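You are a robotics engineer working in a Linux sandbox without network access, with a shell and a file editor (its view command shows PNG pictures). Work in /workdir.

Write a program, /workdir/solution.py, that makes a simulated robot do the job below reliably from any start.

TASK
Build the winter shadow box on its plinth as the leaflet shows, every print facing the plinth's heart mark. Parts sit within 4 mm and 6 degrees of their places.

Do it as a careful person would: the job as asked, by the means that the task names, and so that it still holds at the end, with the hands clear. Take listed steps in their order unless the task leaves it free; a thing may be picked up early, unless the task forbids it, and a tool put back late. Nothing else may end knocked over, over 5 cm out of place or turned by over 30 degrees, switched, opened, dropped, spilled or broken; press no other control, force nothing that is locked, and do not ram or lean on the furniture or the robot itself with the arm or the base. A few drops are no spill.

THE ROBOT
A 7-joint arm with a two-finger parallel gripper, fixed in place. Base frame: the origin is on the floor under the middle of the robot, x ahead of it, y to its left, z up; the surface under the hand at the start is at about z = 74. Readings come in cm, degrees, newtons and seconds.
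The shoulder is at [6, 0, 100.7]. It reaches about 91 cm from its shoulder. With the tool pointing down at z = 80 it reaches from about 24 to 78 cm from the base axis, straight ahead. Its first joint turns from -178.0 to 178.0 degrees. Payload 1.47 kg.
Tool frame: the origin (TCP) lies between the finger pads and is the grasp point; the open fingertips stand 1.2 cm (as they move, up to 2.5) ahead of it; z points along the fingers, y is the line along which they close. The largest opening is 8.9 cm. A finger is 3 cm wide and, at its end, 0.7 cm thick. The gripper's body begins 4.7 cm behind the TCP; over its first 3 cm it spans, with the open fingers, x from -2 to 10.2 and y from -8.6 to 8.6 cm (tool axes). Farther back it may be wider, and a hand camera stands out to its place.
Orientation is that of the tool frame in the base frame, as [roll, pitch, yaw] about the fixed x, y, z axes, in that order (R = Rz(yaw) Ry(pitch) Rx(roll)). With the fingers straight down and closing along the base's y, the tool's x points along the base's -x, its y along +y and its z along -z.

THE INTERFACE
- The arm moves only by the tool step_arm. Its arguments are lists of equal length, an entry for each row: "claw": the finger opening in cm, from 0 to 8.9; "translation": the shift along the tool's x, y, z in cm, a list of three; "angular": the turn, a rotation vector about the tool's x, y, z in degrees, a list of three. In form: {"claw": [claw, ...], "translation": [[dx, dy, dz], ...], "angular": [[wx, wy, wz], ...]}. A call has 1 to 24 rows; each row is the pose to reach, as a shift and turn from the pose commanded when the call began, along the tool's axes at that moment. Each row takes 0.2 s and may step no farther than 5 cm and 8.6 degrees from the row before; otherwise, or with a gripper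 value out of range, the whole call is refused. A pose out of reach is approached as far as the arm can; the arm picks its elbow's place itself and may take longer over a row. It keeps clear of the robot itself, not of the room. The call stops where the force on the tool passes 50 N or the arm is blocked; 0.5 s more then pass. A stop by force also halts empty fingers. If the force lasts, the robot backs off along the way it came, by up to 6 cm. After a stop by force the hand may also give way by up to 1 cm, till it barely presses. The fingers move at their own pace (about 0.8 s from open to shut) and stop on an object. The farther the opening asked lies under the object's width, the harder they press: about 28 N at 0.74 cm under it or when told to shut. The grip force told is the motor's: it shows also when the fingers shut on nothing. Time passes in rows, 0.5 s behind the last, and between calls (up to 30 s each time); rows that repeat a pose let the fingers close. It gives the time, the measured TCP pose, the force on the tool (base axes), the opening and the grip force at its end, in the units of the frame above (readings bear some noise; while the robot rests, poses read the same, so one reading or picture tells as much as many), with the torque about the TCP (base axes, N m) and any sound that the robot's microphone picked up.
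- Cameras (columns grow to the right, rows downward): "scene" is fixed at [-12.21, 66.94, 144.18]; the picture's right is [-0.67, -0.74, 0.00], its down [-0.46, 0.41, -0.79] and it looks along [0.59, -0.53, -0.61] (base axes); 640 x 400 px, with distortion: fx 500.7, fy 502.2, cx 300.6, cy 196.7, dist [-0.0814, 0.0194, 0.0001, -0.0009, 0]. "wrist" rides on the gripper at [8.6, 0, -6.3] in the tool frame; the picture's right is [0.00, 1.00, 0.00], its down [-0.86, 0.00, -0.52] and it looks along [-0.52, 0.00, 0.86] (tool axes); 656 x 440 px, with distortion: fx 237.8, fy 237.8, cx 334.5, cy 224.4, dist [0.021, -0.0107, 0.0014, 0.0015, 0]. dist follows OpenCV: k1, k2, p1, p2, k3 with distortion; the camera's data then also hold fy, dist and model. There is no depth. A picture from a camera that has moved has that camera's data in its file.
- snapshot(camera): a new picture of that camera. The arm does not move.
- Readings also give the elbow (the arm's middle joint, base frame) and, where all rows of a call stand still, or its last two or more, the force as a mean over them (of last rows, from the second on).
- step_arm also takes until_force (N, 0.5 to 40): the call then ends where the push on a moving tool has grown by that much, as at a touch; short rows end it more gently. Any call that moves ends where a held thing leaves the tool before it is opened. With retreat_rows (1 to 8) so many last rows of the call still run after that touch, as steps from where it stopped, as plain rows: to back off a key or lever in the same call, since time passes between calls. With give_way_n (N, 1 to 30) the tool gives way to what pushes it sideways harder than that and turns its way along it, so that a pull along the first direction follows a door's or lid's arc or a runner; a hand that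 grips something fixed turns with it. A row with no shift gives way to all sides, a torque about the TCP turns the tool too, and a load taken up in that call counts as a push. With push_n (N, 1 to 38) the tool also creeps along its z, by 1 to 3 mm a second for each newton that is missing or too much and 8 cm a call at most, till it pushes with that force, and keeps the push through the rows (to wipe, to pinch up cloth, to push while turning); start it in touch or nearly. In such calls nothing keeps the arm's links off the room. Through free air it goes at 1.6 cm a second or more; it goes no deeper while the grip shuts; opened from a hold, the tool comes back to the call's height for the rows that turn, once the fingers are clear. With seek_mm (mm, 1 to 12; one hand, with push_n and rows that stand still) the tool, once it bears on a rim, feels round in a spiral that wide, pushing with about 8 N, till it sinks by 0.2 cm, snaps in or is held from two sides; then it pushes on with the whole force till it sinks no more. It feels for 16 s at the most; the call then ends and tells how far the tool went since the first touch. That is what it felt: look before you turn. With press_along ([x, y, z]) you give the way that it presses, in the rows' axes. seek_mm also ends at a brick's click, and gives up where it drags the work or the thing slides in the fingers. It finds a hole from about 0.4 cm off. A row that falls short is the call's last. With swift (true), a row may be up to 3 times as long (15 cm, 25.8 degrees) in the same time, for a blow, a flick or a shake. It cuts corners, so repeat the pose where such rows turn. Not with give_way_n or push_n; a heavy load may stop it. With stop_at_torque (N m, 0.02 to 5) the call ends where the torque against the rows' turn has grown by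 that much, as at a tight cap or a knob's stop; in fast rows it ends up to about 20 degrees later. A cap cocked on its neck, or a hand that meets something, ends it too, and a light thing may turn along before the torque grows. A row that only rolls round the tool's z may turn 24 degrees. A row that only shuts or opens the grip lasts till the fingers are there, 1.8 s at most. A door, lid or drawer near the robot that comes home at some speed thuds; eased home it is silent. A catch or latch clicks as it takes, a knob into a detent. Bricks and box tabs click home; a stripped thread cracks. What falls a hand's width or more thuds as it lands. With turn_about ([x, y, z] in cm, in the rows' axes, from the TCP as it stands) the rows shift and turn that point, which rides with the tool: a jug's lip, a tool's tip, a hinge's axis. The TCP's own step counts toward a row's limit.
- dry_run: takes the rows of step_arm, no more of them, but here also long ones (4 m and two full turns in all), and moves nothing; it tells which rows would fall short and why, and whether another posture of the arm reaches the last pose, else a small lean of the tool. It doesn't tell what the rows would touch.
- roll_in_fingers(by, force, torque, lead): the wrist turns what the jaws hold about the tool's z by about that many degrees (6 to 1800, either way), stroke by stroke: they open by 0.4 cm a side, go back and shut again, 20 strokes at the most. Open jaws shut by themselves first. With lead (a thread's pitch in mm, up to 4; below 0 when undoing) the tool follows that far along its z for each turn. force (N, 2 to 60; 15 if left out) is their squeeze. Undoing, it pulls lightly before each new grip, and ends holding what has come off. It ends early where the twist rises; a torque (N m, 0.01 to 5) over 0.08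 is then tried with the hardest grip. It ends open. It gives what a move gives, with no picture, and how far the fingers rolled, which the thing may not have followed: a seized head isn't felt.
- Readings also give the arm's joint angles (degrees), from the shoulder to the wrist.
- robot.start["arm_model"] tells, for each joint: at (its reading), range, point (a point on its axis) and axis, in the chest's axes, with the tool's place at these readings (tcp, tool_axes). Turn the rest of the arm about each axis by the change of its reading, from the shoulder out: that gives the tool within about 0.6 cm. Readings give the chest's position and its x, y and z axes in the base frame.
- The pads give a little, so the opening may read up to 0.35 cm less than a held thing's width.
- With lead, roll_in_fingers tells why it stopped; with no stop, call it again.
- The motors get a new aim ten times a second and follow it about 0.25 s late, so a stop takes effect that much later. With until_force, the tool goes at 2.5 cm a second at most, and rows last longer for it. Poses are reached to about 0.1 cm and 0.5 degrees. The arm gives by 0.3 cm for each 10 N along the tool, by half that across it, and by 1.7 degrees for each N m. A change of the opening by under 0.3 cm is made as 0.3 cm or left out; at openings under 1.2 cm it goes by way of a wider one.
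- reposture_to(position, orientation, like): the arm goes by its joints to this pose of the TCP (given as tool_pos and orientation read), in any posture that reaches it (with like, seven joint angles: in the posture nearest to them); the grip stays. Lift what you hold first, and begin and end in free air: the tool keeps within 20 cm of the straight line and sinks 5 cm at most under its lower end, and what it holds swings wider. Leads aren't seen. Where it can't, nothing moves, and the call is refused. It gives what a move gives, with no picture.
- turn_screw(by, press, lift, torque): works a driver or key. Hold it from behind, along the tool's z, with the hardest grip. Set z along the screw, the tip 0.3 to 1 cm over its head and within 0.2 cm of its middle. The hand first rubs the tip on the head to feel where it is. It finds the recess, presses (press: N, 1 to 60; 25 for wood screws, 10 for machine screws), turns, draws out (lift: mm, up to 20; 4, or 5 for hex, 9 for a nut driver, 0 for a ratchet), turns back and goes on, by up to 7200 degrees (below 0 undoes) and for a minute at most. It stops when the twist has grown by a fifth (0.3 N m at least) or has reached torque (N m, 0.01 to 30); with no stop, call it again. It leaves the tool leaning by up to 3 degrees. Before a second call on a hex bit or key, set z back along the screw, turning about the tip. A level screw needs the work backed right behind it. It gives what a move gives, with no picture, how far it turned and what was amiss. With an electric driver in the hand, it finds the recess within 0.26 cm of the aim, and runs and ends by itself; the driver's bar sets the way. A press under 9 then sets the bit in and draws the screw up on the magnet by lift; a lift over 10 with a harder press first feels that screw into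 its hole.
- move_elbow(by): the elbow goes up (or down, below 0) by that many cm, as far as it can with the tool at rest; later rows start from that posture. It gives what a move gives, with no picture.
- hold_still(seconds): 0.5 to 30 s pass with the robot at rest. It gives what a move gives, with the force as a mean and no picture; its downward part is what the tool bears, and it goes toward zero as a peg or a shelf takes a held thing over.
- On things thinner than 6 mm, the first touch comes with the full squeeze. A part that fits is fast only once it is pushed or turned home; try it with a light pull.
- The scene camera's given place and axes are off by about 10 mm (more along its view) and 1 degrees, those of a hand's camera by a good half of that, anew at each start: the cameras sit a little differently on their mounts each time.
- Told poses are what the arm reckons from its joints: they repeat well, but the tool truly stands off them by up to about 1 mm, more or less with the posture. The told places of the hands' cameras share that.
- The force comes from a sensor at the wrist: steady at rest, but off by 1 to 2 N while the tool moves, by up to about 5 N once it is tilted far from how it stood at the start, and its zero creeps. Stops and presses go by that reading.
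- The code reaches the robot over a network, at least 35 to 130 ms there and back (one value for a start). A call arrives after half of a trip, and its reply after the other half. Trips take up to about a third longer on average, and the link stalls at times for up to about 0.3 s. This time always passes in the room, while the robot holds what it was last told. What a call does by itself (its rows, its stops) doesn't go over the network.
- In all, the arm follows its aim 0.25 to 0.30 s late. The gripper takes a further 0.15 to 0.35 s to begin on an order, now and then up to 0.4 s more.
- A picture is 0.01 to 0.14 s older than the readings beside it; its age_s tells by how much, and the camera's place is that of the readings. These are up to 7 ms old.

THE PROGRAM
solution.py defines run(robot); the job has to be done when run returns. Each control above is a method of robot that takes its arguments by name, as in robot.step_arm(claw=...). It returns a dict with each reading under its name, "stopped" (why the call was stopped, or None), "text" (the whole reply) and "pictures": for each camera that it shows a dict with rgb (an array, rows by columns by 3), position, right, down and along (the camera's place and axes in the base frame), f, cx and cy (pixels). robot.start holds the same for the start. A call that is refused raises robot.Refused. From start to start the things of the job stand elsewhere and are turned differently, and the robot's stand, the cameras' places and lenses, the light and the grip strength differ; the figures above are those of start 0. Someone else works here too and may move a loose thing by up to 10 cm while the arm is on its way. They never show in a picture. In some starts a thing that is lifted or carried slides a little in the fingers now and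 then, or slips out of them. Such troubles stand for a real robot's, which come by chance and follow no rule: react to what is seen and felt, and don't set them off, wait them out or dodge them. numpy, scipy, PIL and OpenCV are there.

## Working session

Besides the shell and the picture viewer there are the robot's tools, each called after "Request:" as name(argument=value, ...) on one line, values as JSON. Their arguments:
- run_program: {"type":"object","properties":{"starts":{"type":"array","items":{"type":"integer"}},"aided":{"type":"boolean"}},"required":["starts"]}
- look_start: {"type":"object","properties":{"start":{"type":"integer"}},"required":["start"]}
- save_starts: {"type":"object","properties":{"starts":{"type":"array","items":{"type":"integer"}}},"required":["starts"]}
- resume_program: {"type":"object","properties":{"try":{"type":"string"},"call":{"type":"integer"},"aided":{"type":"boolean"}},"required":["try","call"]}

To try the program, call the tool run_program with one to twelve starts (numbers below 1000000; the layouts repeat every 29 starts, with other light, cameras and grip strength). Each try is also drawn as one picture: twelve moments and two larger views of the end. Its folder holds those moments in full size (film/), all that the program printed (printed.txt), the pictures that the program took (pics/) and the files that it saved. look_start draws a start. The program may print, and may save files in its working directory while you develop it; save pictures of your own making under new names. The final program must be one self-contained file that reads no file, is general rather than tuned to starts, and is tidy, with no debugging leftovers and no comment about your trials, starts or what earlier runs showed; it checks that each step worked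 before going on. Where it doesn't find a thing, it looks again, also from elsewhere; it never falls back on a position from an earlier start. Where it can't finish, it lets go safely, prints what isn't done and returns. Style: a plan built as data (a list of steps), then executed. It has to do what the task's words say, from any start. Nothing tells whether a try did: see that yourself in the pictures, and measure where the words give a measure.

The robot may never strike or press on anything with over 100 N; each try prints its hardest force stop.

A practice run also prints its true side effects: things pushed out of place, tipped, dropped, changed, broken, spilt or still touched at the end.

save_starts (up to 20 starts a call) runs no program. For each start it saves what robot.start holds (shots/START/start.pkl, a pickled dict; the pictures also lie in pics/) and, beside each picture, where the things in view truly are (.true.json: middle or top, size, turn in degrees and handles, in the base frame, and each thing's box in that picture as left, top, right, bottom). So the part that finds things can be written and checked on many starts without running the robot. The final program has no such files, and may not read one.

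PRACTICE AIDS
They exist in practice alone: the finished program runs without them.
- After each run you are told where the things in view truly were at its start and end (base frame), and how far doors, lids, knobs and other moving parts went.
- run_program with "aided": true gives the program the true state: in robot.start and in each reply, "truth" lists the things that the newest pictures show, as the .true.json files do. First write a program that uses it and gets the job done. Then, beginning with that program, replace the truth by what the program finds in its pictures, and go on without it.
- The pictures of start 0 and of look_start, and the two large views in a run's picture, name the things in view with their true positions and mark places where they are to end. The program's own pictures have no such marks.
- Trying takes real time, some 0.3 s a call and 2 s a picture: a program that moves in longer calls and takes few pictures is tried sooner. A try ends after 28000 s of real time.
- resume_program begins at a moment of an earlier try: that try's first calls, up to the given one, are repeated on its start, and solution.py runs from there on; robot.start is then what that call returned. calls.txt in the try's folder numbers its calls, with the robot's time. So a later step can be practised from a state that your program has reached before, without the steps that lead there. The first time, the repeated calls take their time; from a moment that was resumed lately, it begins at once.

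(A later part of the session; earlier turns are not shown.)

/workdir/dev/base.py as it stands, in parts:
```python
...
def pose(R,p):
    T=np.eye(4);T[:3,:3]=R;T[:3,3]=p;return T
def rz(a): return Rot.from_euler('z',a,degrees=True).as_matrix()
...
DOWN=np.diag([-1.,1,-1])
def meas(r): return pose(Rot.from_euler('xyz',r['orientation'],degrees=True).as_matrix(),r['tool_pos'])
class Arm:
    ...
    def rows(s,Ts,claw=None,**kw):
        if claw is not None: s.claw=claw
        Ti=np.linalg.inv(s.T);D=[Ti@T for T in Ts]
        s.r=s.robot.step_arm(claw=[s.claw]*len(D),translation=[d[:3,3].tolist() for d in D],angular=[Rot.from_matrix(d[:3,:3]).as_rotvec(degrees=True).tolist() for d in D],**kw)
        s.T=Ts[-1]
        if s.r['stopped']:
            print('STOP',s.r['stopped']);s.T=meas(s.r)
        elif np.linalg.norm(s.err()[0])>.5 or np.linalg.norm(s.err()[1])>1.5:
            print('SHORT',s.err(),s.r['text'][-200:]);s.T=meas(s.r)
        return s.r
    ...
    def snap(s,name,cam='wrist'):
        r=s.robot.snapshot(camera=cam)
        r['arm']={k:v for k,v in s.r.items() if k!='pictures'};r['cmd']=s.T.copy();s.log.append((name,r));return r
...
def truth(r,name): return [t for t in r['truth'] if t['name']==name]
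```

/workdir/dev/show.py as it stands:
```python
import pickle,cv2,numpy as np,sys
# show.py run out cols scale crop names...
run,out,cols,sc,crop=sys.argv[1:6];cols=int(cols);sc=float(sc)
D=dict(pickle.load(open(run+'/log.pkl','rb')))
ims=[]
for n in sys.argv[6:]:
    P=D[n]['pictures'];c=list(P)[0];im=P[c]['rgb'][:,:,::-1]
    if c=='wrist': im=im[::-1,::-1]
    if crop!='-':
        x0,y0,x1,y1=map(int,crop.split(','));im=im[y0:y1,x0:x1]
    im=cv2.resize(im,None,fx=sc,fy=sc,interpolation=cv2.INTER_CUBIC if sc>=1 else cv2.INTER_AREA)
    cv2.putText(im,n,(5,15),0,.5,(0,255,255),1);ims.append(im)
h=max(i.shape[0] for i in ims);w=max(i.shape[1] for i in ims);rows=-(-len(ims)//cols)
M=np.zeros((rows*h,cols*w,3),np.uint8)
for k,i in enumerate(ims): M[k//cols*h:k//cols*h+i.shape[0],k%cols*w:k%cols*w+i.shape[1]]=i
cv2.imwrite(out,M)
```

Request:
run_program(starts=[1,6,26], aided=true)

```text
start 1: the program ran to its end; ended at 91 s after 86 calls; force stops 0; side effects: none; picture: runs/008_start1/film.png
truly, at the start (base frame, cm): night sky panel middle [51.7, 46.5, 80.5], turned -90.0 degrees; snowy hills panel middle [43.2, 46.5, 78.9], turned -90.0 degrees; village panel middle [38.7, 46.5, 78.7], turned -90.0 degrees; fir tree middle [33.2, 50.5, 78.2], turned -90.0 degrees; snowman middle [33.2, 42.5, 78.0], turned -90.0 degrees; side wall middle [46.7, 7.5, 80.5], turned -90.0 degrees; side wall middle [51.7, 7.5, 80.5], turned -90.0 degrees; window frame middle [47.5, 46.5, 80.5], turned -90.0 degrees; heart topper middle [27.7, 50.5, 77.8], turned -90.0 degrees; round topper middle [27.7, 42.5, 77.8], turned -90.0 degrees; battery tea light middle [46.6, 24.3, 77.3], turned 171.0 degrees; shadow box lid middle [33.2, 7.5, 76.4],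 turned -90.0 degrees; slotted plinth middle [36.2, 27.0, 76.0], turned -90.0 degrees; shadow box kit board middle [39.2, 27.0, 75.3], turned -90.0 degrees; shadow box leaflet middle [69.4, 28.4, 87.3], turned -85.0 degrees
truly, at the end (base frame, cm): side wall middle [46.7, 7.5, 80.5], turned -90.0 degrees; side wall middle [51.7, 7.5, 80.5], turned -90.0 degrees; battery tea light middle [46.6, 24.3, 77.3], turned 171.0 degrees; shadow box lid middle [33.2, 7.5, 76.4], turned -90.0 degrees; shadow box kit board middle [39.2, 27.0, 75.3], turned -90.0 degrees; slotted plinth middle [36.2, 27.0, 76.0], turned -90.0 degrees; shadow box leaflet middle [69.4, 28.4, 87.3], turned -85.0 degrees; folded teal t-shirt middle [58.8, -12.8, 75.0], turned -91.0 degrees; folded teal t-shirt middle [58.2, -13.4, 77.0], turned -89.0 degrees
[-0.1 -0.   0.1]
6.5 [ 0.02 -0.02 -0.01] [-0.1 -0.   0.1]
6 [ 0.03 -0.01  0.02] [-0.1 -0.   0.1]
5.5 [ 0.02 -0.02 -0.03] [-0.1 -0.   0.1]
5 [0.03 0.01 0.03] [-0.1 -0.   0.1]
hold [0.03 0.01 0.05] [-0.1 -0.   0.1]
hold [0.02 0.01 0.04] [-0.1 -0.   0.1]
hold [0.02 0.01 0.04] [-0.1 -0.   0.1]
[0.03, 0, 0] [32.83, 30.41, 82.04] [-0.    0.01  0.04] [-0.1 -0.   0.1]
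[0.03, 0, 0] [32.83, 30.41, 82.04] [-0.03  0.01  0.04] [-0.1 -0.   0.1]
[0.03, 0, 0] [32.83, 30.41, 82.04] [-0.06  0.01  0.04] [-0.1 -0.   0.1]
[-0.03, 0, 0] [32.83, 30.41, 82.04] [-0.03  0.01  0.04] [-0.1 -0.   0.1]
[-0.03, 0, 0] [32.83, 30.41, 82.04] [-0.    0.01  0.04] [-0.1 -0.   0.1]
[-0.03, 0, 0] [32.83, 30.41, 82.04] [0.03 0.01 0.04] [-0.1 -0.   0.1]
[0, 0.03, 0] [32.82, 30.41, 82.04] [ 0.02 -0.02  0.04] [-0.1 -0.   0.1]
[0, 0.03, 0] [32.83, 30.41, 82.04] [ 0.03 -0.05  0.04] [-0.1 -0.   0.1]
[0, 0.03, 0] [32.77, 30.55, 82.03] [-0.03  0.06  0.03] [-0.1 -0.   0.1]
[0, -0.03, 0] [32.78, 30.53, 82.02] [-0.02  0.07  0.02] [-0.1 -0.   0.1]
[0, -0.03, 0] [32.83, 30.38, 82.03] [ 0.03 -0.05  0.03] [-0.1 -0.   0.1]
[0, -0.03, 0] [32.83, 30.4, 82.03] [0.03 0.   0.03] [-0.1 -0.   0.1]
arrive [-0.   -0.02  0.  ] [ 0.  -0.   0.1] [20.3, -0.1, 16.7, 126.9, 0.0, 53.2, -53.1]
10 [0.03 0.02 0.  ] [-0.1 -0.   0.1]
8 [ 0.01 -0.01 -0.02] [-0.1 -0.   0.1]
7 [-0.   -0.02 -0.04] [-0.1 -0.   0.1]
6.5 [ 0.03 -0.01 -0.04] [-0.1 -0.   0.1]
6 [ 0.02 -0.03  0.01] [-0.1 -0.   0.1]
5.5 [0.04 0.   0.  ] [-0.1 -0.   0.1]
5 [ 0.02 -0.02  0.  ] [-0.1 -0.   0.1]
hold [ 0.03 -0.01  0.01] [-0.1 -0.   0.1]
hold [ 0.03 -0.01  0.01] [-0.1 -0.   0.1]
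hold [ 0.03 -0.01  0.01] [-0.1 -0.   0.1]
[0.03, 0, 0] [41.83, 26.99, 82.01] [-0.   -0.01  0.01] [-0.1 -0.   0.1]
[0.03, 0, 0] [41.83, 26.99, 82.01] [-0.03 -0.01  0.01] [-0.1 -0.   0.1]
[0.03, 0, 0] [41.83, 26.99, 82.01] [-0.06 -0.01  0.01] [-0.1 -0.   0.1]
[-0.03, 0, 0] [41.83, 26.99, 82.01] [-0.03 -0.01  0.01] [-0.1 -0.   0.1]
[-0.03, 0, 0] [41.83, 26.99, 82.01] [-0.   -0.01  0.01] [-0.1 -0.   0.1]
[-0.03, 0, 0] [41.83, 26.99, 82.01] [ 0.03 -0.01  0.01] [-0.1 -0.   0.1]
[0, 0.03, 0] [41.83, 26.99, 82.01] [ 0.03 -0.04  0.01] [-0.1 -0.   0.1]
[0, 0.03, 0] [41.83, 26.99, 82.01] [ 0.03 -0.07  0.01] [-0.1 -0.   0.1]
[0, 0.03, 0] [41.81, 27.16, 82.0] [0.01 0.07 0.  ] [-0.1 -0.   0.1]
[0, -0.03, 0] [41.81, 27.14, 82.0] [0.01 0.08 0.  ] [-0.1 -0.   0.1]
[0, -0.03, 0] [41.83, 26.96, 82.0] [ 0.03 -0.07  0.  ] [-0.1 -0.   0.1]
[0, -0.03, 0] [41.83, 26.97, 82.0] [ 0.03 -0.03  0.  ] [-0.1 -0.   0.1]

start 6: the program ran to its end; ended at 90 s after 86 calls; force stops 0; side effects: none; picture: runs/008_start6/film.png
truly, at the start (base frame, cm): night sky panel middle [61.7, 46.5, 80.5], turned -90.0 degrees; snowy hills panel middle [53.2, 46.5, 78.9], turned -90.0 degrees; village panel middle [48.7, 46.5, 78.7], turned -90.0 degrees; fir tree middle [43.2, 50.5, 78.2], turned -90.0 degrees; snowman middle [43.2, 42.5, 78.0], turned -90.0 degrees; side wall middle [56.7, 7.5, 80.5], turned -90.0 degrees; side wall middle [61.7, 7.5, 80.5], turned -90.0 degrees; window frame middle [57.5, 46.5, 80.5], turned -90.0 degrees; heart topper middle [37.7, 50.5, 77.8], turned -90.0 degrees; round topper middle [37.7, 42.5, 77.8], turned -90.0 degrees; battery tea light middle [57.8, 22.4, 77.3], turned -146.0 degrees; shadow box lid middle [40.9, -0.6, 76.2], turned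 -166.0 degrees; folded teal t-shirt middle [68.2, -13.4, 77.0], turned -89.0 degrees; folded teal t-shirt middle [68.8, -12.8, 75.0], turned -91.0 degrees; slotted plinth middle [46.2, 27.0, 76.0], turned -90.0 degrees
truly, at the end (base frame, cm): night sky panel middle [61.7, 46.5, 80.5], turned -90.0 degrees; snowy hills panel middle [53.2, 46.5, 78.9], turned -90.0 degrees; village panel middle [48.7, 46.5, 78.7], turned -90.0 degrees; fir tree middle [43.2, 50.5, 78.2], turned -90.0 degrees; snowman middle [43.2, 42.5, 78.0], turned -90.0 degrees; side wall middle [61.7, 7.5, 80.5], turned -90.0 degrees; window frame middle [57.5, 46.5, 80.5], turned -90.0 degrees; heart topper middle [37.7, 50.5, 77.8], turned -90.0 degrees; round topper middle [37.7, 42.5, 77.8], turned -90.0 degrees; battery tea light middle [57.8, 22.4, 77.3], turned -146.0 degrees; shadow box lid middle [40.9, -0.6, 76.2], turned -166.0 degrees; shadow box kit board middle [49.2, 27.0, 75.3], turned -90.0 degrees; slotted plinth middle [46.2, 27.0, 76.0], turned -90.0 degrees; shadow box leaflet middle [81.7, 23.2, 87.3], turned -102.0 degrees; folded teal t-shirt middle [68.8, -12.8, 75.0], turned -91.0 degrees; folded teal t-shirt middle [68.2, -13.4, 77.0], turned -89.0 degrees
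  0.1 -0.2]
6.5 [-0.    0.   -0.06] [-0.1  0.1 -0.2]
6 [ 0.03  0.02 -0.01] [-0.1  0.1 -0.2]
5.5 [ 0.05  0.05 -0.01] [-0.1  0.1 -0.2]
5 [-0.    0.01  0.02] [-0.1  0.1 -0.2]
hold [-0.01  0.    0.04] [-0.1  0.1 -0.2]
hold [-0.01  0.    0.03] [-0.1  0.1 -0.2]
hold [-0.01  0.    0.03] [-0.1  0.1 -0.2]
[0.03, 0, 0] [42.79, 30.4, 82.03] [-0.04  0.    0.03] [-0.1  0.1 -0.2]
[0.03, 0, 0] [42.89, 30.38, 82.01] [ 0.03 -0.02  0.01] [-0.1  0.1 -0.2]
[0.03, 0, 0] [42.89, 30.4, 82.02] [-0.    0.    0.02] [-0.1  0.1 -0.2]
[-0.03, 0, 0] [42.89, 30.4, 82.02] [0.03 0.   0.02] [-0.1  0.1 -0.2]
[-0.03, 0, 0] [42.89, 30.4, 82.02] [0.06 0.   0.02] [-0.1  0.1 -0.2]
[-0.03, 0, 0] [42.78, 30.41, 82.03] [-0.02  0.01  0.03] [-0.1  0.1 -0.2]
[0, 0.03, 0] [42.79, 30.4, 82.02] [-0.01 -0.03  0.02] [-0.1  0.1 -0.2]
[0, 0.03, 0] [42.79, 30.51, 82.03] [-0.01  0.05  0.03] [-0.1  0.1 -0.2]
[0, 0.03, 0] [42.8, 30.5, 82.03] [-0.    0.01  0.03] [-0.1  0.1 -0.2]
[0, -0.03, 0] [42.8, 30.5, 82.03] [-0.    0.04  0.03] [-0.1  0.1 -0.2]
[0, -0.03, 0] [42.8, 30.39, 82.02] [-0.   -0.04  0.02] [-0.1  0.1 -0.2]
[0, -0.03, 0] [42.79, 30.39, 82.02] [-0.01 -0.01  0.02] [-0.1  0.1 -0.2]
arrive [-0.01  0.02  0.03] [-0.1  0.1 -0.2] [22.4, 15.0, 8.9, 107.8, -2.7, 57.5, -57.3]
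10 [ 0.03 -0.01 -0.04] [-0.1  0.1 -0.2]
8 [0.03 0.02 0.01] [-0.1  0.1 -0.2]
7 [-0.02  0.05 -0.01] [-0.1  0.1 -0.2]
6.5 [-0.02  0.05 -0.01] [-0.1  0.1 -0.2]
6 [-0.02 -0.05 -0.07] [-0.1  0.1 -0.2]
5.5 [ 0.04 -0.02  0.03] [-0.1  0.  -0.2]
5 [-0.01  0.   -0.06] [-0.1  0.1 -0.2]
hold [-0.    0.   -0.03] [-0.1  0.1 -0.2]
hold [-0.01  0.   -0.03] [-0.1  0.1 -0.2]
hold [-0.    0.   -0.03] [-0.1  0.1 -0.2]
[0.03, 0, 0] [51.8, 27.0, 81.97] [-0.03  0.   -0.03] [-0.1  0.1 -0.2]
[0.03, 0, 0] [51.91, 27.0, 81.95] [ 0.05  0.   -0.05] [-0.1  0.1 -0.2]
[0.03, 0, 0] [51.9, 27.0, 81.96] [ 0.01  0.   -0.04] [-0.1  0.1 -0.2]
[-0.03, 0, 0] [51.91, 27.0, 81.96] [ 0.05  0.   -0.04] [-0.1  0.1 -0.2]
[-0.03, 0, 0] [51.81, 26.99, 81.97] [-0.02 -0.01 -0.03] [-0.1  0.1 -0.2]
[-0.03, 0, 0] [51.8, 26.99, 81.97] [-0.   -0.01 -0.03] [-0.1  0.1 -0.2]
[0, 0.03, 0] [51.8, 26.99, 81.97] [-0.   -0.04 -0.03] [-0.1  0.1 -0.2]
[0, 0.03, 0] [51.79, 27.09, 81.98] [-0.01  0.03 -0.02] [-0.1  0.1 -0.2]
[0, 0.03, 0] [51.8, 27.08, 81.98] [-0.   -0.01 -0.02] [-0.1  0.1 -0.2]
[0, -0.03, 0] [51.8, 27.08, 81.98] [-0.    0.02 -0.02] [-0.1  0.1 -0.2]
[0, -0.03, 0] [51.8, 26.96, 81.97] [-0.   -0.07 -0.03] [-0.1  0.1 -0.2]
[0, -0.03, 0] [51.79, 26.96, 81.97] [-0.01 -0.04 -0.03] [-0.1  0.1 -0.2]

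start 26: the program ran to its end; ended at 89 s after 86 calls; force stops 0; side effects: none; picture: runs/008_start26/film.png
truly, at the start (base frame, cm): night sky panel middle [66.7, 41.5, 80.5], turned -90.0 degrees; snowy hills panel middle [58.2, 41.5, 78.9], turned -90.0 degrees; village panel middle [53.7, 41.5, 78.7], turned -90.0 degrees; fir tree middle [48.2, 45.5, 78.2], turned -90.0 degrees; snowman middle [48.2, 37.5, 78.0], turned -90.0 degrees; side wall middle [61.7, 2.5, 80.5], turned -90.0 degrees; side wall middle [66.7, 2.5, 80.5], turned -90.0 degrees; window frame middle [62.5, 41.5, 80.5], turned -90.0 degrees; heart topper middle [42.7, 45.5, 77.8], turned -90.0 degrees; round topper middle [42.7, 37.5, 77.8], turned -90.0 degrees; battery tea light middle [63.3, 31.1, 77.3], turned 41.0 degrees; shadow box lid middle [42.4, 1.3, 76.4], turned 95.0 degrees; slotted plinth middle [51.2, 22.0, 76.0], turned -90.0 degrees; shadow box kit board middle [54.2, 22.0, 75.3], turned -90.0 degrees
truly, at the end (base frame, cm): night sky panel middle [66.7, 41.5, 80.5], turned -90.0 degrees; snowy hills panel middle [58.2, 41.5, 78.9], turned -90.0 degrees; village panel middle [53.7, 41.5, 78.7], turned -90.0 degrees; fir tree middle [48.2, 45.5, 78.2], turned -90.0 degrees; snowman middle [48.2, 37.5, 78.0], turned -90.0 degrees; side wall middle [61.7, 2.5, 80.5], turned -90.0 degrees; side wall middle [66.7, 2.5, 80.5], turned -90.0 degrees; window frame middle [62.5, 41.5, 80.5], turned -90.0 degrees; heart topper middle [42.7, 45.5, 77.8], turned -90.0 degrees; round topper middle [42.7, 37.5, 77.8], turned -90.0 degrees; battery tea light middle [63.3, 31.1, 77.3], turned 41.0 degrees; shadow box lid middle [42.4, 1.3, 76.4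], turned 95.0 degrees; shadow box kit board middle [54.2, 22.0, 75.3], turned -90.0 degrees; slotted plinth middle [51.2, 22.0, 76.0], turned -90.0 degrees; shadow box leaflet middle [87.3, 21.7, 87.3], turned -80.0 degrees; folded teal t-shirt middle [73.8, -17.8, 75.0], turned -91.0 degrees
.1  0.1 -0.2]
6.5 [-0.    0.   -0.02] [ 0.1  0.1 -0.2]
6 [ 0.01  0.04 -0.02] [ 0.1  0.1 -0.2]
5.5 [ 0.02 -0.03 -0.03] [ 0.1 -0.  -0.2]
5 [ 0.01 -0.05  0.02] [ 0.1  0.1 -0.2]
hold [-0.   -0.05  0.01] [ 0.1 -0.  -0.2]
hold [-0.   -0.05  0.02] [ 0.1 -0.  -0.2]
hold [-0.   -0.05  0.02] [ 0.1 -0.  -0.2]
[0.03, 0, 0] [47.8, 25.35, 82.02] [-0.03 -0.05  0.02] [ 0.1 -0.  -0.2]
[0.03, 0, 0] [47.85, 25.47, 82.03] [-0.01  0.07  0.03] [ 0.1 -0.  -0.2]
[0.03, 0, 0] [47.85, 25.46, 82.02] [-0.04  0.06  0.02] [ 0.1 -0.  -0.2]
[-0.03, 0, 0] [47.85, 25.46, 82.03] [-0.01  0.06  0.03] [ 0.1 -0.  -0.2]
[-0.03, 0, 0] [47.85, 25.46, 82.03] [0.02 0.06 0.03] [ 0.1 -0.  -0.2]
[-0.03, 0, 0] [47.8, 25.34, 82.01] [-0.   -0.06  0.01] [ 0.1 -0.  -0.2]
[0, 0.03, 0] [47.8, 25.35, 82.02] [-0.   -0.08  0.02] [ 0.1 -0.  -0.2]
[0, 0.03, 0] [47.82, 25.48, 82.03] [0.02 0.02 0.03] [ 0.1  0.1 -0.2]
[0, 0.03, 0] [47.8, 25.49, 82.04] [-0.   -0.    0.04] [ 0.1 -0.  -0.2]
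[0, -0.03, 0] [47.8, 25.49, 82.04] [-0.    0.03  0.04] [ 0.1 -0.  -0.2]
[0, -0.03, 0] [47.8, 25.49, 82.04] [-0.    0.06  0.04] [ 0.1 -0.  -0.2]
[0, -0.03, 0] [47.82, 25.34, 82.02] [ 0.02 -0.06  0.02] [ 0.1 -0.  -0.2]
arrive [0.05 0.   0.05] [ 0.1 -0.  -0.2] [22.2, 18.9, 1.4, 102.1, -0.4, 59.0, -66.2]
10 [-0.02  0.01 -0.04] [ 0.1  0.1 -0.2]
8 [-0.    0.01 -0.04] [ 0.1  0.1 -0.2]
7 [-0.01  0.01 -0.06] [ 0.1  0.1 -0.2]
6.5 [-0.03 -0.04 -0.04] [ 0.1  0.1 -0.2]
6 [-0.    0.    0.03] [ 0.1 -0.  -0.2]
5.5 [-0.02  0.04  0.02] [ 0.1  0.1 -0.2]
5 [-0.01  0.05  0.04] [ 0.1 -0.  -0.2]
hold [-0.02  0.04  0.01] [ 0.1 -0.  -0.2]
hold [-0.02  0.04  0.02] [ 0.1 -0.  -0.2]
hold [-0.02  0.04  0.02] [ 0.1 -0.  -0.2]
[0.03, 0, 0] [56.78, 22.04, 82.02] [-0.05  0.04  0.02] [ 0.1 -0.  -0.2]
[0.03, 0, 0] [56.89, 21.98, 82.02] [ 0.03 -0.02  0.02] [ 0.1 -0.  -0.2]
[0.03, 0, 0] [56.88, 21.99, 82.02] [-0.01 -0.01  0.02] [ 0.1 -0.  -0.2]
[-0.03, 0, 0] [56.88, 21.99, 82.02] [ 0.02 -0.01  0.02] [ 0.1 -0.  -0.2]
[-0.03, 0, 0] [56.88, 21.99, 82.02] [ 0.05 -0.01  0.02] [ 0.1 -0.  -0.2]
[-0.03, 0, 0] [56.8, 22.05, 82.01] [-0.    0.05  0.01] [ 0.1 -0.  -0.1]
[0, 0.03, 0] [56.8, 22.03, 82.0] [-0.  0.  0.] [ 0.1 -0.  -0.2]
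[0, 0.03, 0] [56.8, 22.03, 82.0] [-0.   -0.03  0.  ] [ 0.1 -0.  -0.2]
[0, 0.03, 0] [56.87, 22.1, 82.0] [0.07 0.01 0.  ] [ 0.1 -0.  -0.2]
[0, -0.03, 0] [56.79, 22.04, 82.01] [-0.01 -0.02  0.01] [ 0.1 -0.  -0.2]
[0, -0.03, 0] [56.79, 22.05, 82.01] [-0.01  0.02  0.01] [ 0.1 -0.  -0.2]
[0, -0.03, 0] [56.79, 22.05, 82.0] [-0.01  0.05  0.  ] [ 0.1 -0.  -0.2]
```

```bash
cd /workdir; ls runs; cat runs/*_start6/printed.txt | cut -c1-150
```

```text
003_start4
004_start4
005_start1
006_start1
007_start1
008_start1
008_start26
008_start6
time: 4.6
tool_pos: [40.02, 22.03, 104.02]
orientation: [-180.0, -0.1, 90.2]
contact_force: [0.1, -0.4, 0.1]
wrist_torque: [0.06, 0.0, 0.02]
gripper_width: 8.89
finger_force: 0.0
joint angles: [29.0, -14.4, 3.4, 119.9, 1.0, 74.4, -58.1]
elbow: [3.9, -0.81, 130.4]
chest position: [0.01, -0.01, 100.7]
chest axes: [[1.0, 0.0, 0.0], [0.0, 1.0, 0.0], [0.0, 0.0, 1.0]]
(array([0.02, 0.03, 0.02]), array([0.1, 0. , 0.2]))
pa-30 [ 0.04 -0.02 -0.01] [-0.087  0.05  -0.1  ] [31.3, 6.4, 2.7, 119.1, -0.5, 54.6, -115.7]
pa-90 [ 0.04 -0.04  0.  ] [-0.1  0.1  0.1] [33.4, 6.4, 0.5, 119.0, -0.1, 54.8, -56.2]
pa-150 [ 0.04 -0.04  0.  ] [ 0.123  0.187 -0.   ] [35.4, 6.4, -1.7, 119.0, 0.5, 54.7, 3.4]
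pa-210 [ 0.04 -0.04  0.  ] [-0.123  0.187 -0.1  ] [37.7, 6.5, -3.9, 118.9, 0.6, 54.8, 63.5]
pa-270 [ 0.01 -0.06  0.02] [0.1 0.1 0. ] [39.8, 6.3, -6.2, 119.2, 1.1, 54.6, 123.0]
pb-270 [ 0.01  0.   -0.02] [0.1 0.1 0. ] [44.9, 12.0, -11.5, 123.1, 3.6, 45.3, 121.2]
pb-210 [ 0.02 -0.02 -0.02] [-0.173  0.1   -0.2  ] [38.4, 11.8, -4.7, 123.0, 1.3, 45.4, 63.1]
pb-150 [ 0.01 -0.02 -0.01] [-0.21  -0.236 -0.1  ] [32.0, 11.7, 2.0, 123.2, -0.9, 45.1, 4.8]
pb-90 [-0.02  0.04  0.01] [ 0.   0.  -0.1] [25.5, 11.8, 8.7, 123.1, -2.6, 45.2, -54.1]
pb-30 [0.04 0.02 0.02] [ 0.036 -0.137 -0.2  ] [18.8, 12.1, 15.5, 123.2, -4.6, 45.1, -112.6]
pc0 [-0.02 -0.04 -0.01] [ 0.1 -0.  -0. ] [25.4, 17.9, 4.3, 101.9, -1.4, 60.1, -59.8]
pc1 [-0.03 -0.07 -0.07] [ 0.1 -0.1 -0. ] [30.1, -6.3, 9.6, 132.1, 1.4, 54.0, -51.2]
pc2 [0.   0.04 0.  ] [ 0.1 -0.  -0. ] [31.2, 14.6, 10.7, 106.8, -3.1, 58.7, -46.8]
pc3 [-0.03  0.01 -0.01] [ 0.1 -0.1 -0. ] [20.8, -1.7, 4.5, 127.1, 0.3, 54.5, -64.9]
pc4 [-0.04  0.02  0.02] [ 0.1 -0.1 -0. ] [24.8, 1.0, 9.1, 107.0, -0.1, 71.9, -56.1]
pd0 [-0.07 -0.01  0.03] [-0.1    0.09   0.242] [21.4, -0.4, 5.0, 129.9, 33.0, 44.0, -86.6]
pd1 [0.04 0.02 0.01] [ 0.1    0.096 -0.226] [30.7, 12.7, 9.0, 108.3, -14.2, 69.6, -44.0]
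arrive [-0.03  0.   -0.05] [-0.1  0.1 -0.2] [28.2, 5.2, 11.6, 120.7, -1.3, 54.3, -49.2]
10 [-0.03  0.01 -0.05] [-0.1  0.1 -0.2]
8 [ 0.04  0.01 -0.02] [-0.1  0.1 -0.2]
7 [0.03 0.   0.  ] [-0.1  0.1 -0.2]
6.5 [-0.    0.   -0.06] [-0.1  0.1 -0.2]
6 [ 0.03  0.02 -0.01] [-0.1  0.1 -0.2]
5.5 [ 0.05  0.05 -0.01] [-0.1  0.1 -0.2]
5 [-0.    0.01  0.02] [-0.1  0.1 -0.2]
hold [-0.01  0.    0.04] [-0.1  0.1 -0.2]
hold [-0.01  0.    0.03] [-0.1  0.1 -0.2]
hold [-0.01  0.    0.03] [-0.1  0.1 -0.2]
[0.03, 0, 0] [42.79, 30.4, 82.03] [-0.04  0.    0.03] [-0.1  0.1 -0.2]
[0.03, 0, 0] [42.89, 30.38, 82.01] [ 0.03 -0.02  0.01] [-0.1  0.1 -0.2]
[0.03, 0, 0] [42.89, 30.4, 82.02] [-0.    0.    0.02] [-0.1  0.1 -0.2]
[-0.03, 0, 0] [42.89, 30.4, 82.02] [0.03 0.   0.02] [-0.1  0.1 -0.2]
[-0.03, 0, 0] [42.89, 30.4, 82.02] [0.06 0.   0.02] [-0.1  0.1 -0.2]
[-0.03, 0, 0] [42.78, 30.41, 82.03] [-0.02  0.01  0.03] [-0.1  0.1 -0.2]
[0, 0.03, 0] [42.79, 30.4, 82.02] [-0.01 -0.03  0.02] [-0.1  0.1 -0.2]
[0, 0.03, 0] [42.79, 30.51, 82.03] [-0.01  0.05  0.03] [-0.1  0.1 -0.2]
[0, 0.03, 0] [42.8, 30.5, 82.03] [-0.    0.01  0.03] [-0.1  0.1 -0.2]
[0, -0.03, 0] [42.8, 30.5, 82.03] [-0.    0.04  0.03] [-0.1  0.1 -0.2]
[0, -0.03, 0] [42.8, 30.39, 82.02] [-0.   -0.04  0.02] [-0.1  0.1 -0.2]
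[0, -0.03, 0] [42.79, 30.39, 82.02] [-0.01 -0.01  0.02] [-0.1  0.1 -0.2]
arrive [-0.01  0.02  0.03] [-0.1  0.1 -0.2] [22.4, 15.0, 8.9, 107.8, -2.7, 57.5, -57.3]
10 [ 0.03 -0.01 -0.04] [-0.1  0.1 -0.2]
8 [0.03 0.02 0.01] [-0.1  0.1 -0.2]
7 [-0.02  0.05 -0.01] [-0.1  0.1 -0.2]
6.5 [-0.02  0.05 -0.01] [-0.1  0.1 -0.2]
6 [-0.02 -0.05 -0.07] [-0.1  0.1 -0.2]
5.5 [ 0.04 -0.02  0.03] [-0.1  0.  -0.2]
5 [-0.01  0.   -0.06] [-0.1  0.1 -0.2]
hold [-0.    0.   -0.03] [-0.1  0.1 -0.2]
hold [-0.01  0.   -0.03] [-0.1  0.1 -0.2]
hold [-0.    0.   -0.03] [-0.1  0.1 -0.2]
[0.03, 0, 0] [51.8, 27.0, 81.97] [-0.03  0.   -0.03] [-0.1  0.1 -0.2]
[0.03, 0, 0] [51.91, 27.0, 81.95] [ 0.05  0.   -0.05] [-0.1  0.1 -0.2]
[0.03, 0, 0] [51.9, 27.0, 81.96] [ 0.01  0.   -0.04] [-0.1  0.1 -0.2]
[-0.03, 0, 0] [51.91, 27.0, 81.96] [ 0.05  0.   -0.04] [-0.1  0.1 -0.2]
[-0.03, 0, 0] [51.81, 26.99, 81.97] [-0.02 -0.01 -0.03] [-0.1  0.1 -0.2]
[-0.03, 0, 0] [51.8, 26.99, 81.97] [-0.   -0.01 -0.03] [-0.1  0.1 -0.2]
[0, 0.03, 0] [51.8, 26.99, 81.97] [-0.   -0.04 -0.03] [-0.1  0.1 -0.2]
[0, 0.03, 0] [51.79, 27.09, 81.98] [-0.01  0.03 -0.02] [-0.1  0.1 -0.2]
[0, 0.03, 0] [51.8, 27.08, 81.98] [-0.   -0.01 -0.02] [-0.1  0.1 -0.2]
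[0, -0.03, 0] [51.8, 27.08, 81.98] [-0.    0.02 -0.02] [-0.1  0.1 -0.2]
[0, -0.03, 0] [51.8, 26.96, 81.97] [-0.   -0.07 -0.03] [-0.1  0.1 -0.2]
[0, -0.03, 0] [51.79, 26.96, 81.97] [-0.01 -0.04 -0.03] [-0.1  0.1 -0.2]
```

```bash
cd /workdir
cat > dev/e5.py <<'E'
def run(robot):
    a=Arm(robot)
    R=rz(-90)@DOWN
    r=robot.reposture_to(position=[40,22,104],orientation=[180,0,90],like=[30,0,0,110,0,70,-60]);a.r=r;a.T=pose(R,[40,22,104])
    r=a.snap('top');P=np.array(truth(r,'slotted plinth')[0]['centre'])+[-.03,0,1]
    out=open('out.txt','w')
    def go(p,**kw):
        r=a.go(pose(R,p),**kw)
        if not r['stopped']:
            M=meas(r);a.T=pose(a.T[:3,:3]@Rot.from_rotvec(.4*Rot.from_matrix(a.T[:3,:3].T@M[:3,:3]).as_rotvec()).as_matrix(),.6*a.T[:3,3]+.4*M[:3,3])
        return r
    for name,src,dst,zg in (('tree',(-3,23.5),(-3.4,3.4),80.5),('sky',(15.5,19.5),(5.6,0),85.3)):
        s=P+[*src,0];d=P+[*dst,0]
        go([s[0],s[1],100],claw=1.5);go([s[0],s[1],zg+4]);go([s[0],s[1],zg],step=1,until_force=8);a.go(a.T,claw=0)
        z0=a.r['tool_pos'][2]+.4
        go([s[0],s[1],zg+3],step=.5);go([s[0],s[1],100]);go([d[0],d[1],100])
        for off in([0,0],[.1,0],[-.1,0],[.2,0],[-.2,0],[.3,0],[0,.15],[0,-.15],[0,.3],[0,-.3],[.15,.2]):
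            for m in 'ABC':
                q=d[:2]+off
                go([*q,z0+3.5]);go([*q,z0+2.5]);go([*q,z0+1.8])
                kw=dict(A=dict(until_force=10),B=dict(until_force=10,give_way_n=1.5),C=dict(until_force=3))[m]
                r=go([*q,z0-.5],step=.15,**kw);t1=r['tool_pos'][2]-z0
                if m=='C' and t1>.3:
                    Ts=[pose(a.T[:3,:3],a.T[:3,3]+np.array([np.cos(k*.785),np.sin(k*.785),0])*min(.15,.03*k)) for k in range(1,18)]+[a.T]*2
                    r=a.rows(Ts,push_n=5);a.T=meas(r)
                print(name,off,m,round(t1,2),np.array(r['tool_pos'])-[*d[:2],z0],r['contact_force'],r['orientation'],str(r['stopped'])[:20],r.get('heard'),file=out)
                a.go(pose(a.T[:3,:3],a.T[:3,3]+[0,0,2.2]),step=.5)
            q=a.snap('x');print('   ',[(np.array(t['centre'])-a.r['tool_pos'],t['tilt']) for t in q['truth'] if name in t['name']],file=out)
        go([*d[:2],z0+2]);go([*d[:2],z0-.3],step=.15,until_force=10,give_way_n=1.5);a.go(a.T,claw=1.2);go([*d[:2],100])
    out.close()
E
sed -i "s/print('STOP',s.r\['stopped'\]);//; s/print('SHORT',s.err(),s.r\['text'\]\[-200:\]);//" dev/base.py
cat dev/base.py dev/e5.py > solution.py; python3 dev/show.py runs/007_start1 v/a.png 1 5 220,230,420,350 village_in
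```

```text
(no output)
```

Request:
run_program(starts=[0], aided=true)

```text
start 0: the program ran to its end; ended at 624 s after 394 calls; force stops 0; side effects: none; picture: runs/009_start0/film.png
truly, at the start (base frame, cm): night sky panel middle [51.7, 36.5, 80.5], turned -90.0 degrees; snowy hills panel middle [43.2, 36.5, 78.9], turned -90.0 degrees; village panel middle [38.7, 36.5, 78.7], turned -90.0 degrees; fir tree middle [33.2, 40.5, 78.2], turned -90.0 degrees; snowman middle [33.2, 32.5, 78.0], turned -90.0 degrees; side wall middle [46.7, -2.5, 80.5], turned -90.0 degrees; side wall middle [51.7, -2.5, 80.5], turned -90.0 degrees; window frame middle [47.5, 36.5, 80.5], turned -90.0 degrees; heart topper middle [27.7, 40.5, 77.8], turned -90.0 degrees; round topper middle [27.7, 32.5, 77.8], turned -90.0 degrees; battery tea light middle [48.3, 12.3, 77.3], turned 78.0 degrees; shadow box lid middle [34.2, -6.6, 76.4], turned 38.0 degrees; shadow box kit board middle [39.2, 17.0, 75.3], turned -90.0 degrees; slotted plinth middle [36.2, 17.0, 76.0], turned -90.0 degrees; shadow box leaflet middle [69.2, 24.5, 87.3], turned -93.0 degrees; yellow t-shirt middle [61.4, 58.3, 77.7], its own corners (two of the hem, then the upper outer ends) [[62.8, 53.4, 74.5], [56.8, 55.2, 74.6], [52.7, 58.1, 74.5], [62.7, 61.8, 74.6]], the middle of its top edge [56.8, 56.5, 79.1], 18% lying open
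truly, at the end (base frame, cm): night sky panel middle [41.8, 17.0, 80.9], turned -90.0 degrees; snowy hills panel middle [43.2, 36.5, 78.9], turned -90.0 degrees; village panel middle [38.7, 36.5, 78.7], turned -90.0 degrees; fir tree middle [32.8, 20.3, 78.6], turned -90.0 degrees; snowman middle [33.2, 32.5, 78.0], turned -90.0 degrees; side wall middle [46.7, -2.5, 80.5], turned -90.0 degrees; side wall middle [51.7, -2.5, 80.5], turned -90.0 degrees; window frame middle [47.5, 36.5, 80.5], turned -90.0 degrees; heart topper middle [27.7, 40.5, 77.8], turned -90.0 degrees; round topper middle [27.7, 32.5, 77.8], turned -90.0 degrees; battery tea light middle [48.3, 12.3, 77.3], turned 78.0 degrees; shadow box lid middle [34.2, -6.6, 76.4], turned 38.0 degrees; slotted plinth middle [36.2, 17.0, 76.0], turned -90.0 degrees; shadow box kit board middle [39.2, 17.0, 75.3], turned -90.0 degrees; shadow box leaflet middle [69.2, 24.5, 87.3], turned -93.0 degrees
```

```bash
cd /workdir; cat runs/009*/out.txt | sed 's/stopped in row//; s/None//g'
```

```text
tree [0, 0] A -0.03 [ 0.1   0.02 -0.03] [0.2, -0.5, 1.5] [-179.5, 0.0, 90.1]  17: t 
tree [0, 0] B -0.01 [ 0.    0.01 -0.01] [-0.1, 0.0, 0.2] [179.8, 0.1, 90.1]  17: t 
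tree [0, 0] C -0.0 [ 0.04 -0.03 -0.  ] [-0.4, -0.3, 0.5] [-179.8, -0.3, 90.1]  15: t 
    [(array([-0.05,  0.03, -2.25]), 0)]
tree [0.1, 0] A 1.27 [0.16 0.01 1.27] [0.2, -0.3, 0.7] [179.9, 0.1, 90.1]  8: th 
tree [0.1, 0] B 1.16 [ 0.05 -0.01  1.16] [-1.0, -0.4, 0.0] [179.9, 0.1, 90.1]  9: th 
tree [0.1, 0] C 1.21 [ 0.14  0.   -0.01] [-1.0, -1.0, 3.5] [-179.7, -0.1, 90.0]  
    [(array([ 0.02,  0.02, -2.3 ]), 0)]
tree [-0.1, 0] A 1.27 [-0.04 -0.04  1.27] [-0.4, 0.0, 0.5] [179.7, -0.1, 89.9]  8: th 
tree [-0.1, 0] B 1.27 [-0.06  0.02  1.27] [-0.2, -0.8, -0.1] [-180.0, 0.3, 89.9]  9: th 
tree [-0.1, 0] C 1.26 [ 0.    0.04 -0.04] [-0.5, -0.6, 5.1] [179.9, -0.1, 90.0]  
    [(array([ 0.01,  0.  , -2.24]), 0)]
tree [0.2, 0] A 1.28 [0.2  0.02 1.28] [0.1, -0.2, 0.5] [-179.9, -0.1, 90.0]  8: th 
tree [0.2, 0] B 1.28 [0.21 0.03 1.28] [0.0, -0.2, -0.1] [-179.9, -0.1, 90.0]  8: th 
tree [0.2, 0] C 1.26 [0.31 0.05 1.26] [0.7, -1.8, 3.4] [179.6, 0.2, 89.9]  
    [(array([-0.02, -0.01, -2.22]), 0)]
tree [-0.2, 0] A 1.28 [-0.16 -0.02  1.28] [-0.4, -0.3, 0.3] [-179.8, -0.1, 90.0]  8: th 
tree [-0.2, 0] B 1.26 [-0.19  0.01  1.26] [-0.2, -0.5, 0.6] [-179.8, -0.1, 90.1]  9: th 
tree [-0.2, 0] C 1.26 [-0.08  0.07  0.21] [2.7, -1.4, 1.5] [179.5, 0.2, 90.1]  
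    [(array([ 0.02,  0.01, -2.25]), 0)]
tree [0.3, 0] A 1.28 [ 0.3  -0.01  1.28] [0.1, -0.5, 0.5] [-179.9, -0.1, 90.1]  8: th 
tree [0.3, 0] B 1.27 [0.32 0.01 1.27] [0.0, -0.3, -0.1] [-180.0, 0.3, 90.1]  8: th 
tree [0.3, 0] C 1.26 [0.38 0.06 1.24] [0.5, -1.2, 3.7] [179.8, 0.0, 90.1]  
    [(array([ 0.  , -0.03, -2.25]), 0)]
tree [0, 0.15] A -0.03 [ 0.03  0.08 -0.03] [0.6, -0.7, 0.8] [-179.9, 0.0, 90.1]  17: t 
tree [0, 0.15] B -0.03 [-0.01  0.08 -0.03] [0.1, -0.5, 0.2] [-180.0, 0.1, 90.0]  17: t 
tree [0, 0.15] C 0.97 [ 0.1   0.1  -0.04] [-0.5, -3.7, 5.4] [-180.0, 0.2, 89.9]  
    [(array([-0.04, -0.03, -2.2 ]), 0)]
tree [0, -0.15] A -0.05 [ 0.   -0.1  -0.05] [0.4, 0.7, 1.3] [179.8, 0.0, 90.1]  17: t 
tree [0, -0.15] B -0.02 [ 0.04 -0.13 -0.02] [0.0, -0.1, 0.3] [-179.8, -0.3, 90.0]  17: t 
tree [0, -0.15] C -0.02 [ 0.03 -0.12 -0.02] [-0.2, -0.2, 0.5] [179.9, 0.0, 90.0]  15: t 
    [(array([-0.05,  0.  , -2.26]), 0)]
tree [0, 0.3] A 1.25 [0.03 0.33 1.25] [0.0, -0.2, 0.7] [-179.9, 0.1, 90.0]  8: th 
tree [0, 0.3] B 1.26 [0.02 0.29 1.26] [0.2, -0.2, -0.2] [179.8, -0.2, 89.9]  8: th 
tree [0, 0.3] C 1.27 [0.09 0.37 1.26] [0.3, -1.4, 3.9] [179.8, -0.1, 89.9]  
    [(array([-0.04,  0.06, -2.25]), 0)]
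tree [0, -0.3] A 1.17 [ 0.05 -0.25  1.17] [-0.2, 0.8, 0.2] [-179.8, 0.0, 90.1]  9: th 
tree [0, -0.3] B -0.04 [ 0.   -0.1  -0.04] [0.6, 0.4, 0.1] [179.8, 0.1, 90.1]  17: t 
tree [0, -0.3] C 1.07 [ 0.06 -0.13 -0.04] [-1.1, 4.1, 3.8] [179.9, -0.4, 90.0]  
    [(array([ 0.01, -0.01, -2.26]), 1)]
tree [0.15, 0.2] A 1.25 [0.16 0.15 1.25] [-0.8, -0.5, 0.5] [-179.9, 0.0, 89.8]  8: th 
tree [0.15, 0.2] B 1.23 [0.13 0.18 1.23] [-0.6, -0.2, -0.3] [-179.9, 0.0, 89.9]  8: th 
tree [0.15, 0.2] C 1.25 [0.3  0.27 1.25] [0.4, -1.0, 3.8] [179.8, 0.1, 90.2]  
    [(array([ 0.04,  0.06, -2.19]), 0)]
sky [0, 0] A -0.01 [ 0.05  0.02 -0.01] [-0.8, -0.2, 0.7] [-179.9, 0.0, 89.8]  17: t 
sky [0, 0] B -0.01 [ 0.09  0.   -0.01] [-0.6, -0.4, 0.8] [-179.9, 0.0, 90.1]  17: t 
sky [0, 0] C -0.01 [ 0.04  0.04 -0.01] [-0.2, -0.4, 0.1] [-180.0, 0.0, 89.7]  15: t 
    [(array([ 0.03, -0.02, -4.84]), 0)]
sky [0.1, 0] A 1.31 [0.18 0.03 1.31] [0.0, -0.3, 0.6] [-179.9, 0.0, 90.2]  9: th 
sky [0.1, 0] B 1.26 [0.17 0.   1.26] [-0.4, -0.5, -0.1] [180.0, 0.2, 90.1]  9: th 
sky [0.1, 0] C 1.16 [0.16 0.03 0.01] [-1.3, -2.2, 4.9] [179.9, -0.1, 90.0]  
    [(array([-0.05,  0.03, -4.84]), 0)]
sky [-0.1, 0] A 1.31 [-0.01  0.02  1.31] [-0.4, -0.5, 0.7] [180.0, 0.0, 90.0]  8: th 
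sky [-0.1, 0] B 1.29 [-0.06  0.    1.29] [0.0, -0.2, -0.1] [-179.9, -0.1, 90.1]  9: th 
sky [-0.1, 0] C 1.29 [-0.02  0.01  0.01] [-1.1, -2.0, 5.5] [179.8, 0.0, 90.0]  
    [(array([-0.06, -0.01, -4.78]), 0)]
sky [0.2, 0] A 0.01 [0.2  0.01 0.01] [-1.0, -0.3, 0.5] [-179.5, 0.0, 90.0]  17: t 
sky [0.2, 0] B 1.3 [0.29 0.04 1.3 ] [-0.3, -0.4, 0.5] [179.8, 0.0, 90.1]  9: th 
sky [0.2, 0] C 1.32 [0.34 0.06 1.29] [-0.4, -1.2, 3.6] [179.8, 0.0, 90.0]  
    [(array([ 0.01,  0.03, -4.83]), 0)]
sky [-0.2, 0] A 1.3 [-0.14  0.01  1.3 ] [0.0, -0.7, 0.3] [-179.7, -0.1, 89.9]  8: th 
sky [-0.2, 0] B 1.32 [-0.14  0.    1.32] [0.0, -0.4, -0.4] [179.9, 0.0, 90.0]  9: th 
sky [-0.2, 0] C 1.29 [-0.11 -0.01  0.07] [1.6, 0.5, -0.3] [179.6, -0.1, 90.0]  
    [(array([-0.02, -0.07, -4.77]), 0)]
sky [0.3, 0] A 1.29 [0.4  0.03 1.29] [-0.6, -0.6, 0.7] [179.9, -0.1, 90.0]  9: th 
sky [0.3, 0] B 1.29 [ 0.36 -0.02  1.29] [-0.6, -0.4, 0.7] [-179.6, 0.0, 90.0]  9: th 
sky [0.3, 0] C 1.3 [0.43 0.1  1.29] [-0.3, -0.6, 3.1] [179.9, -0.1, 90.0]  
    [(array([ 0.  , -0.02, -4.83]), 0)]
sky [0, 0.15] A -0.01 [ 0.03  0.06 -0.01] [-0.1, -0.6, 0.9] [-179.9, -0.1, 90.0]  17: t 
sky [0, 0.15] B -0.02 [ 0.06  0.08 -0.02] [-0.3, -0.7, 0.5] [-179.9, -0.1, 90.0]  17: t 
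sky [0, 0.15] C 1.03 [ 0.1  0.1 -0. ] [-0.7, -0.9, 3.9] [179.9, 0.0, 90.1]  
    [(array([ 0.02, -0.05, -4.81]), 0)]
sky [0, -0.15] A -0.01 [ 0.02 -0.09 -0.01] [-0.4, 0.3, 1.0] [180.0, -0.1, 90.0]  17: t 
sky [0, -0.15] B -0.03 [ 0.07 -0.07 -0.03] [-1.1, 1.2, 3.7] [180.0, 0.0, 90.0]  
sky [0, -0.15] C 0.01 [ 0.   -0.07  0.01] [-0.2, 0.4, -0.1] [180.0, -0.1, 90.0]  15: t 
    [(array([ 0.  , -0.04, -4.79]), 0)]
sky [0, 0.3] A 1.25 [0.09 0.28 1.25] [-0.8, -0.6, 0.6] [-179.7, -0.4, 90.1]  9: th 
sky [0, 0.3] B 1.24 [0.07 0.3  1.24] [-0.5, -0.3, 0.5] [-179.9, -0.4, 90.2]  9: th 
sky [0, 0.3] C 1.3 [0.09 0.36 1.27] [-0.8, -0.8, 3.3] [179.9, -0.1, 90.1]  
    [(array([ 0.01, -0.05, -4.85]), 0)]
sky [0, -0.3] A 1.12 [ 0.   -0.3   1.12] [-0.4, -0.6, 0.0] [179.9, 0.6, 90.0]  9: th 
sky [0, -0.3] B 1.1 [ 0.08 -0.21  1.1 ] [-0.9, -0.6, 0.3] [-179.8, 0.6, 90.0]  10: t 
sky [0, -0.3] C 1.15 [ 0.1  -0.25  1.11] [-1.6, 0.3, 4.3] [180.0, 0.1, 90.0]  
    [(array([ 0.04, -0.08, -4.71]), 1)]
sky [0.15, 0.2] A 1.33 [0.22 0.2  1.33] [-0.7, -0.6, 0.5] [179.9, -0.4, 90.0]  8: th 
sky [0.15, 0.2] B 0.03 [0.18 0.14 0.03] [-1.0, -0.6, 0.4] [-179.6, -0.4, 90.0]  17: t 
sky [0.15, 0.2] C 1.19 [0.24 0.15 0.04] [-3.1, -3.0, 4.5] [-179.7, -0.2, 89.9]  
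    [(array([-0.02, -0.1 , -4.75]), 1)]
```

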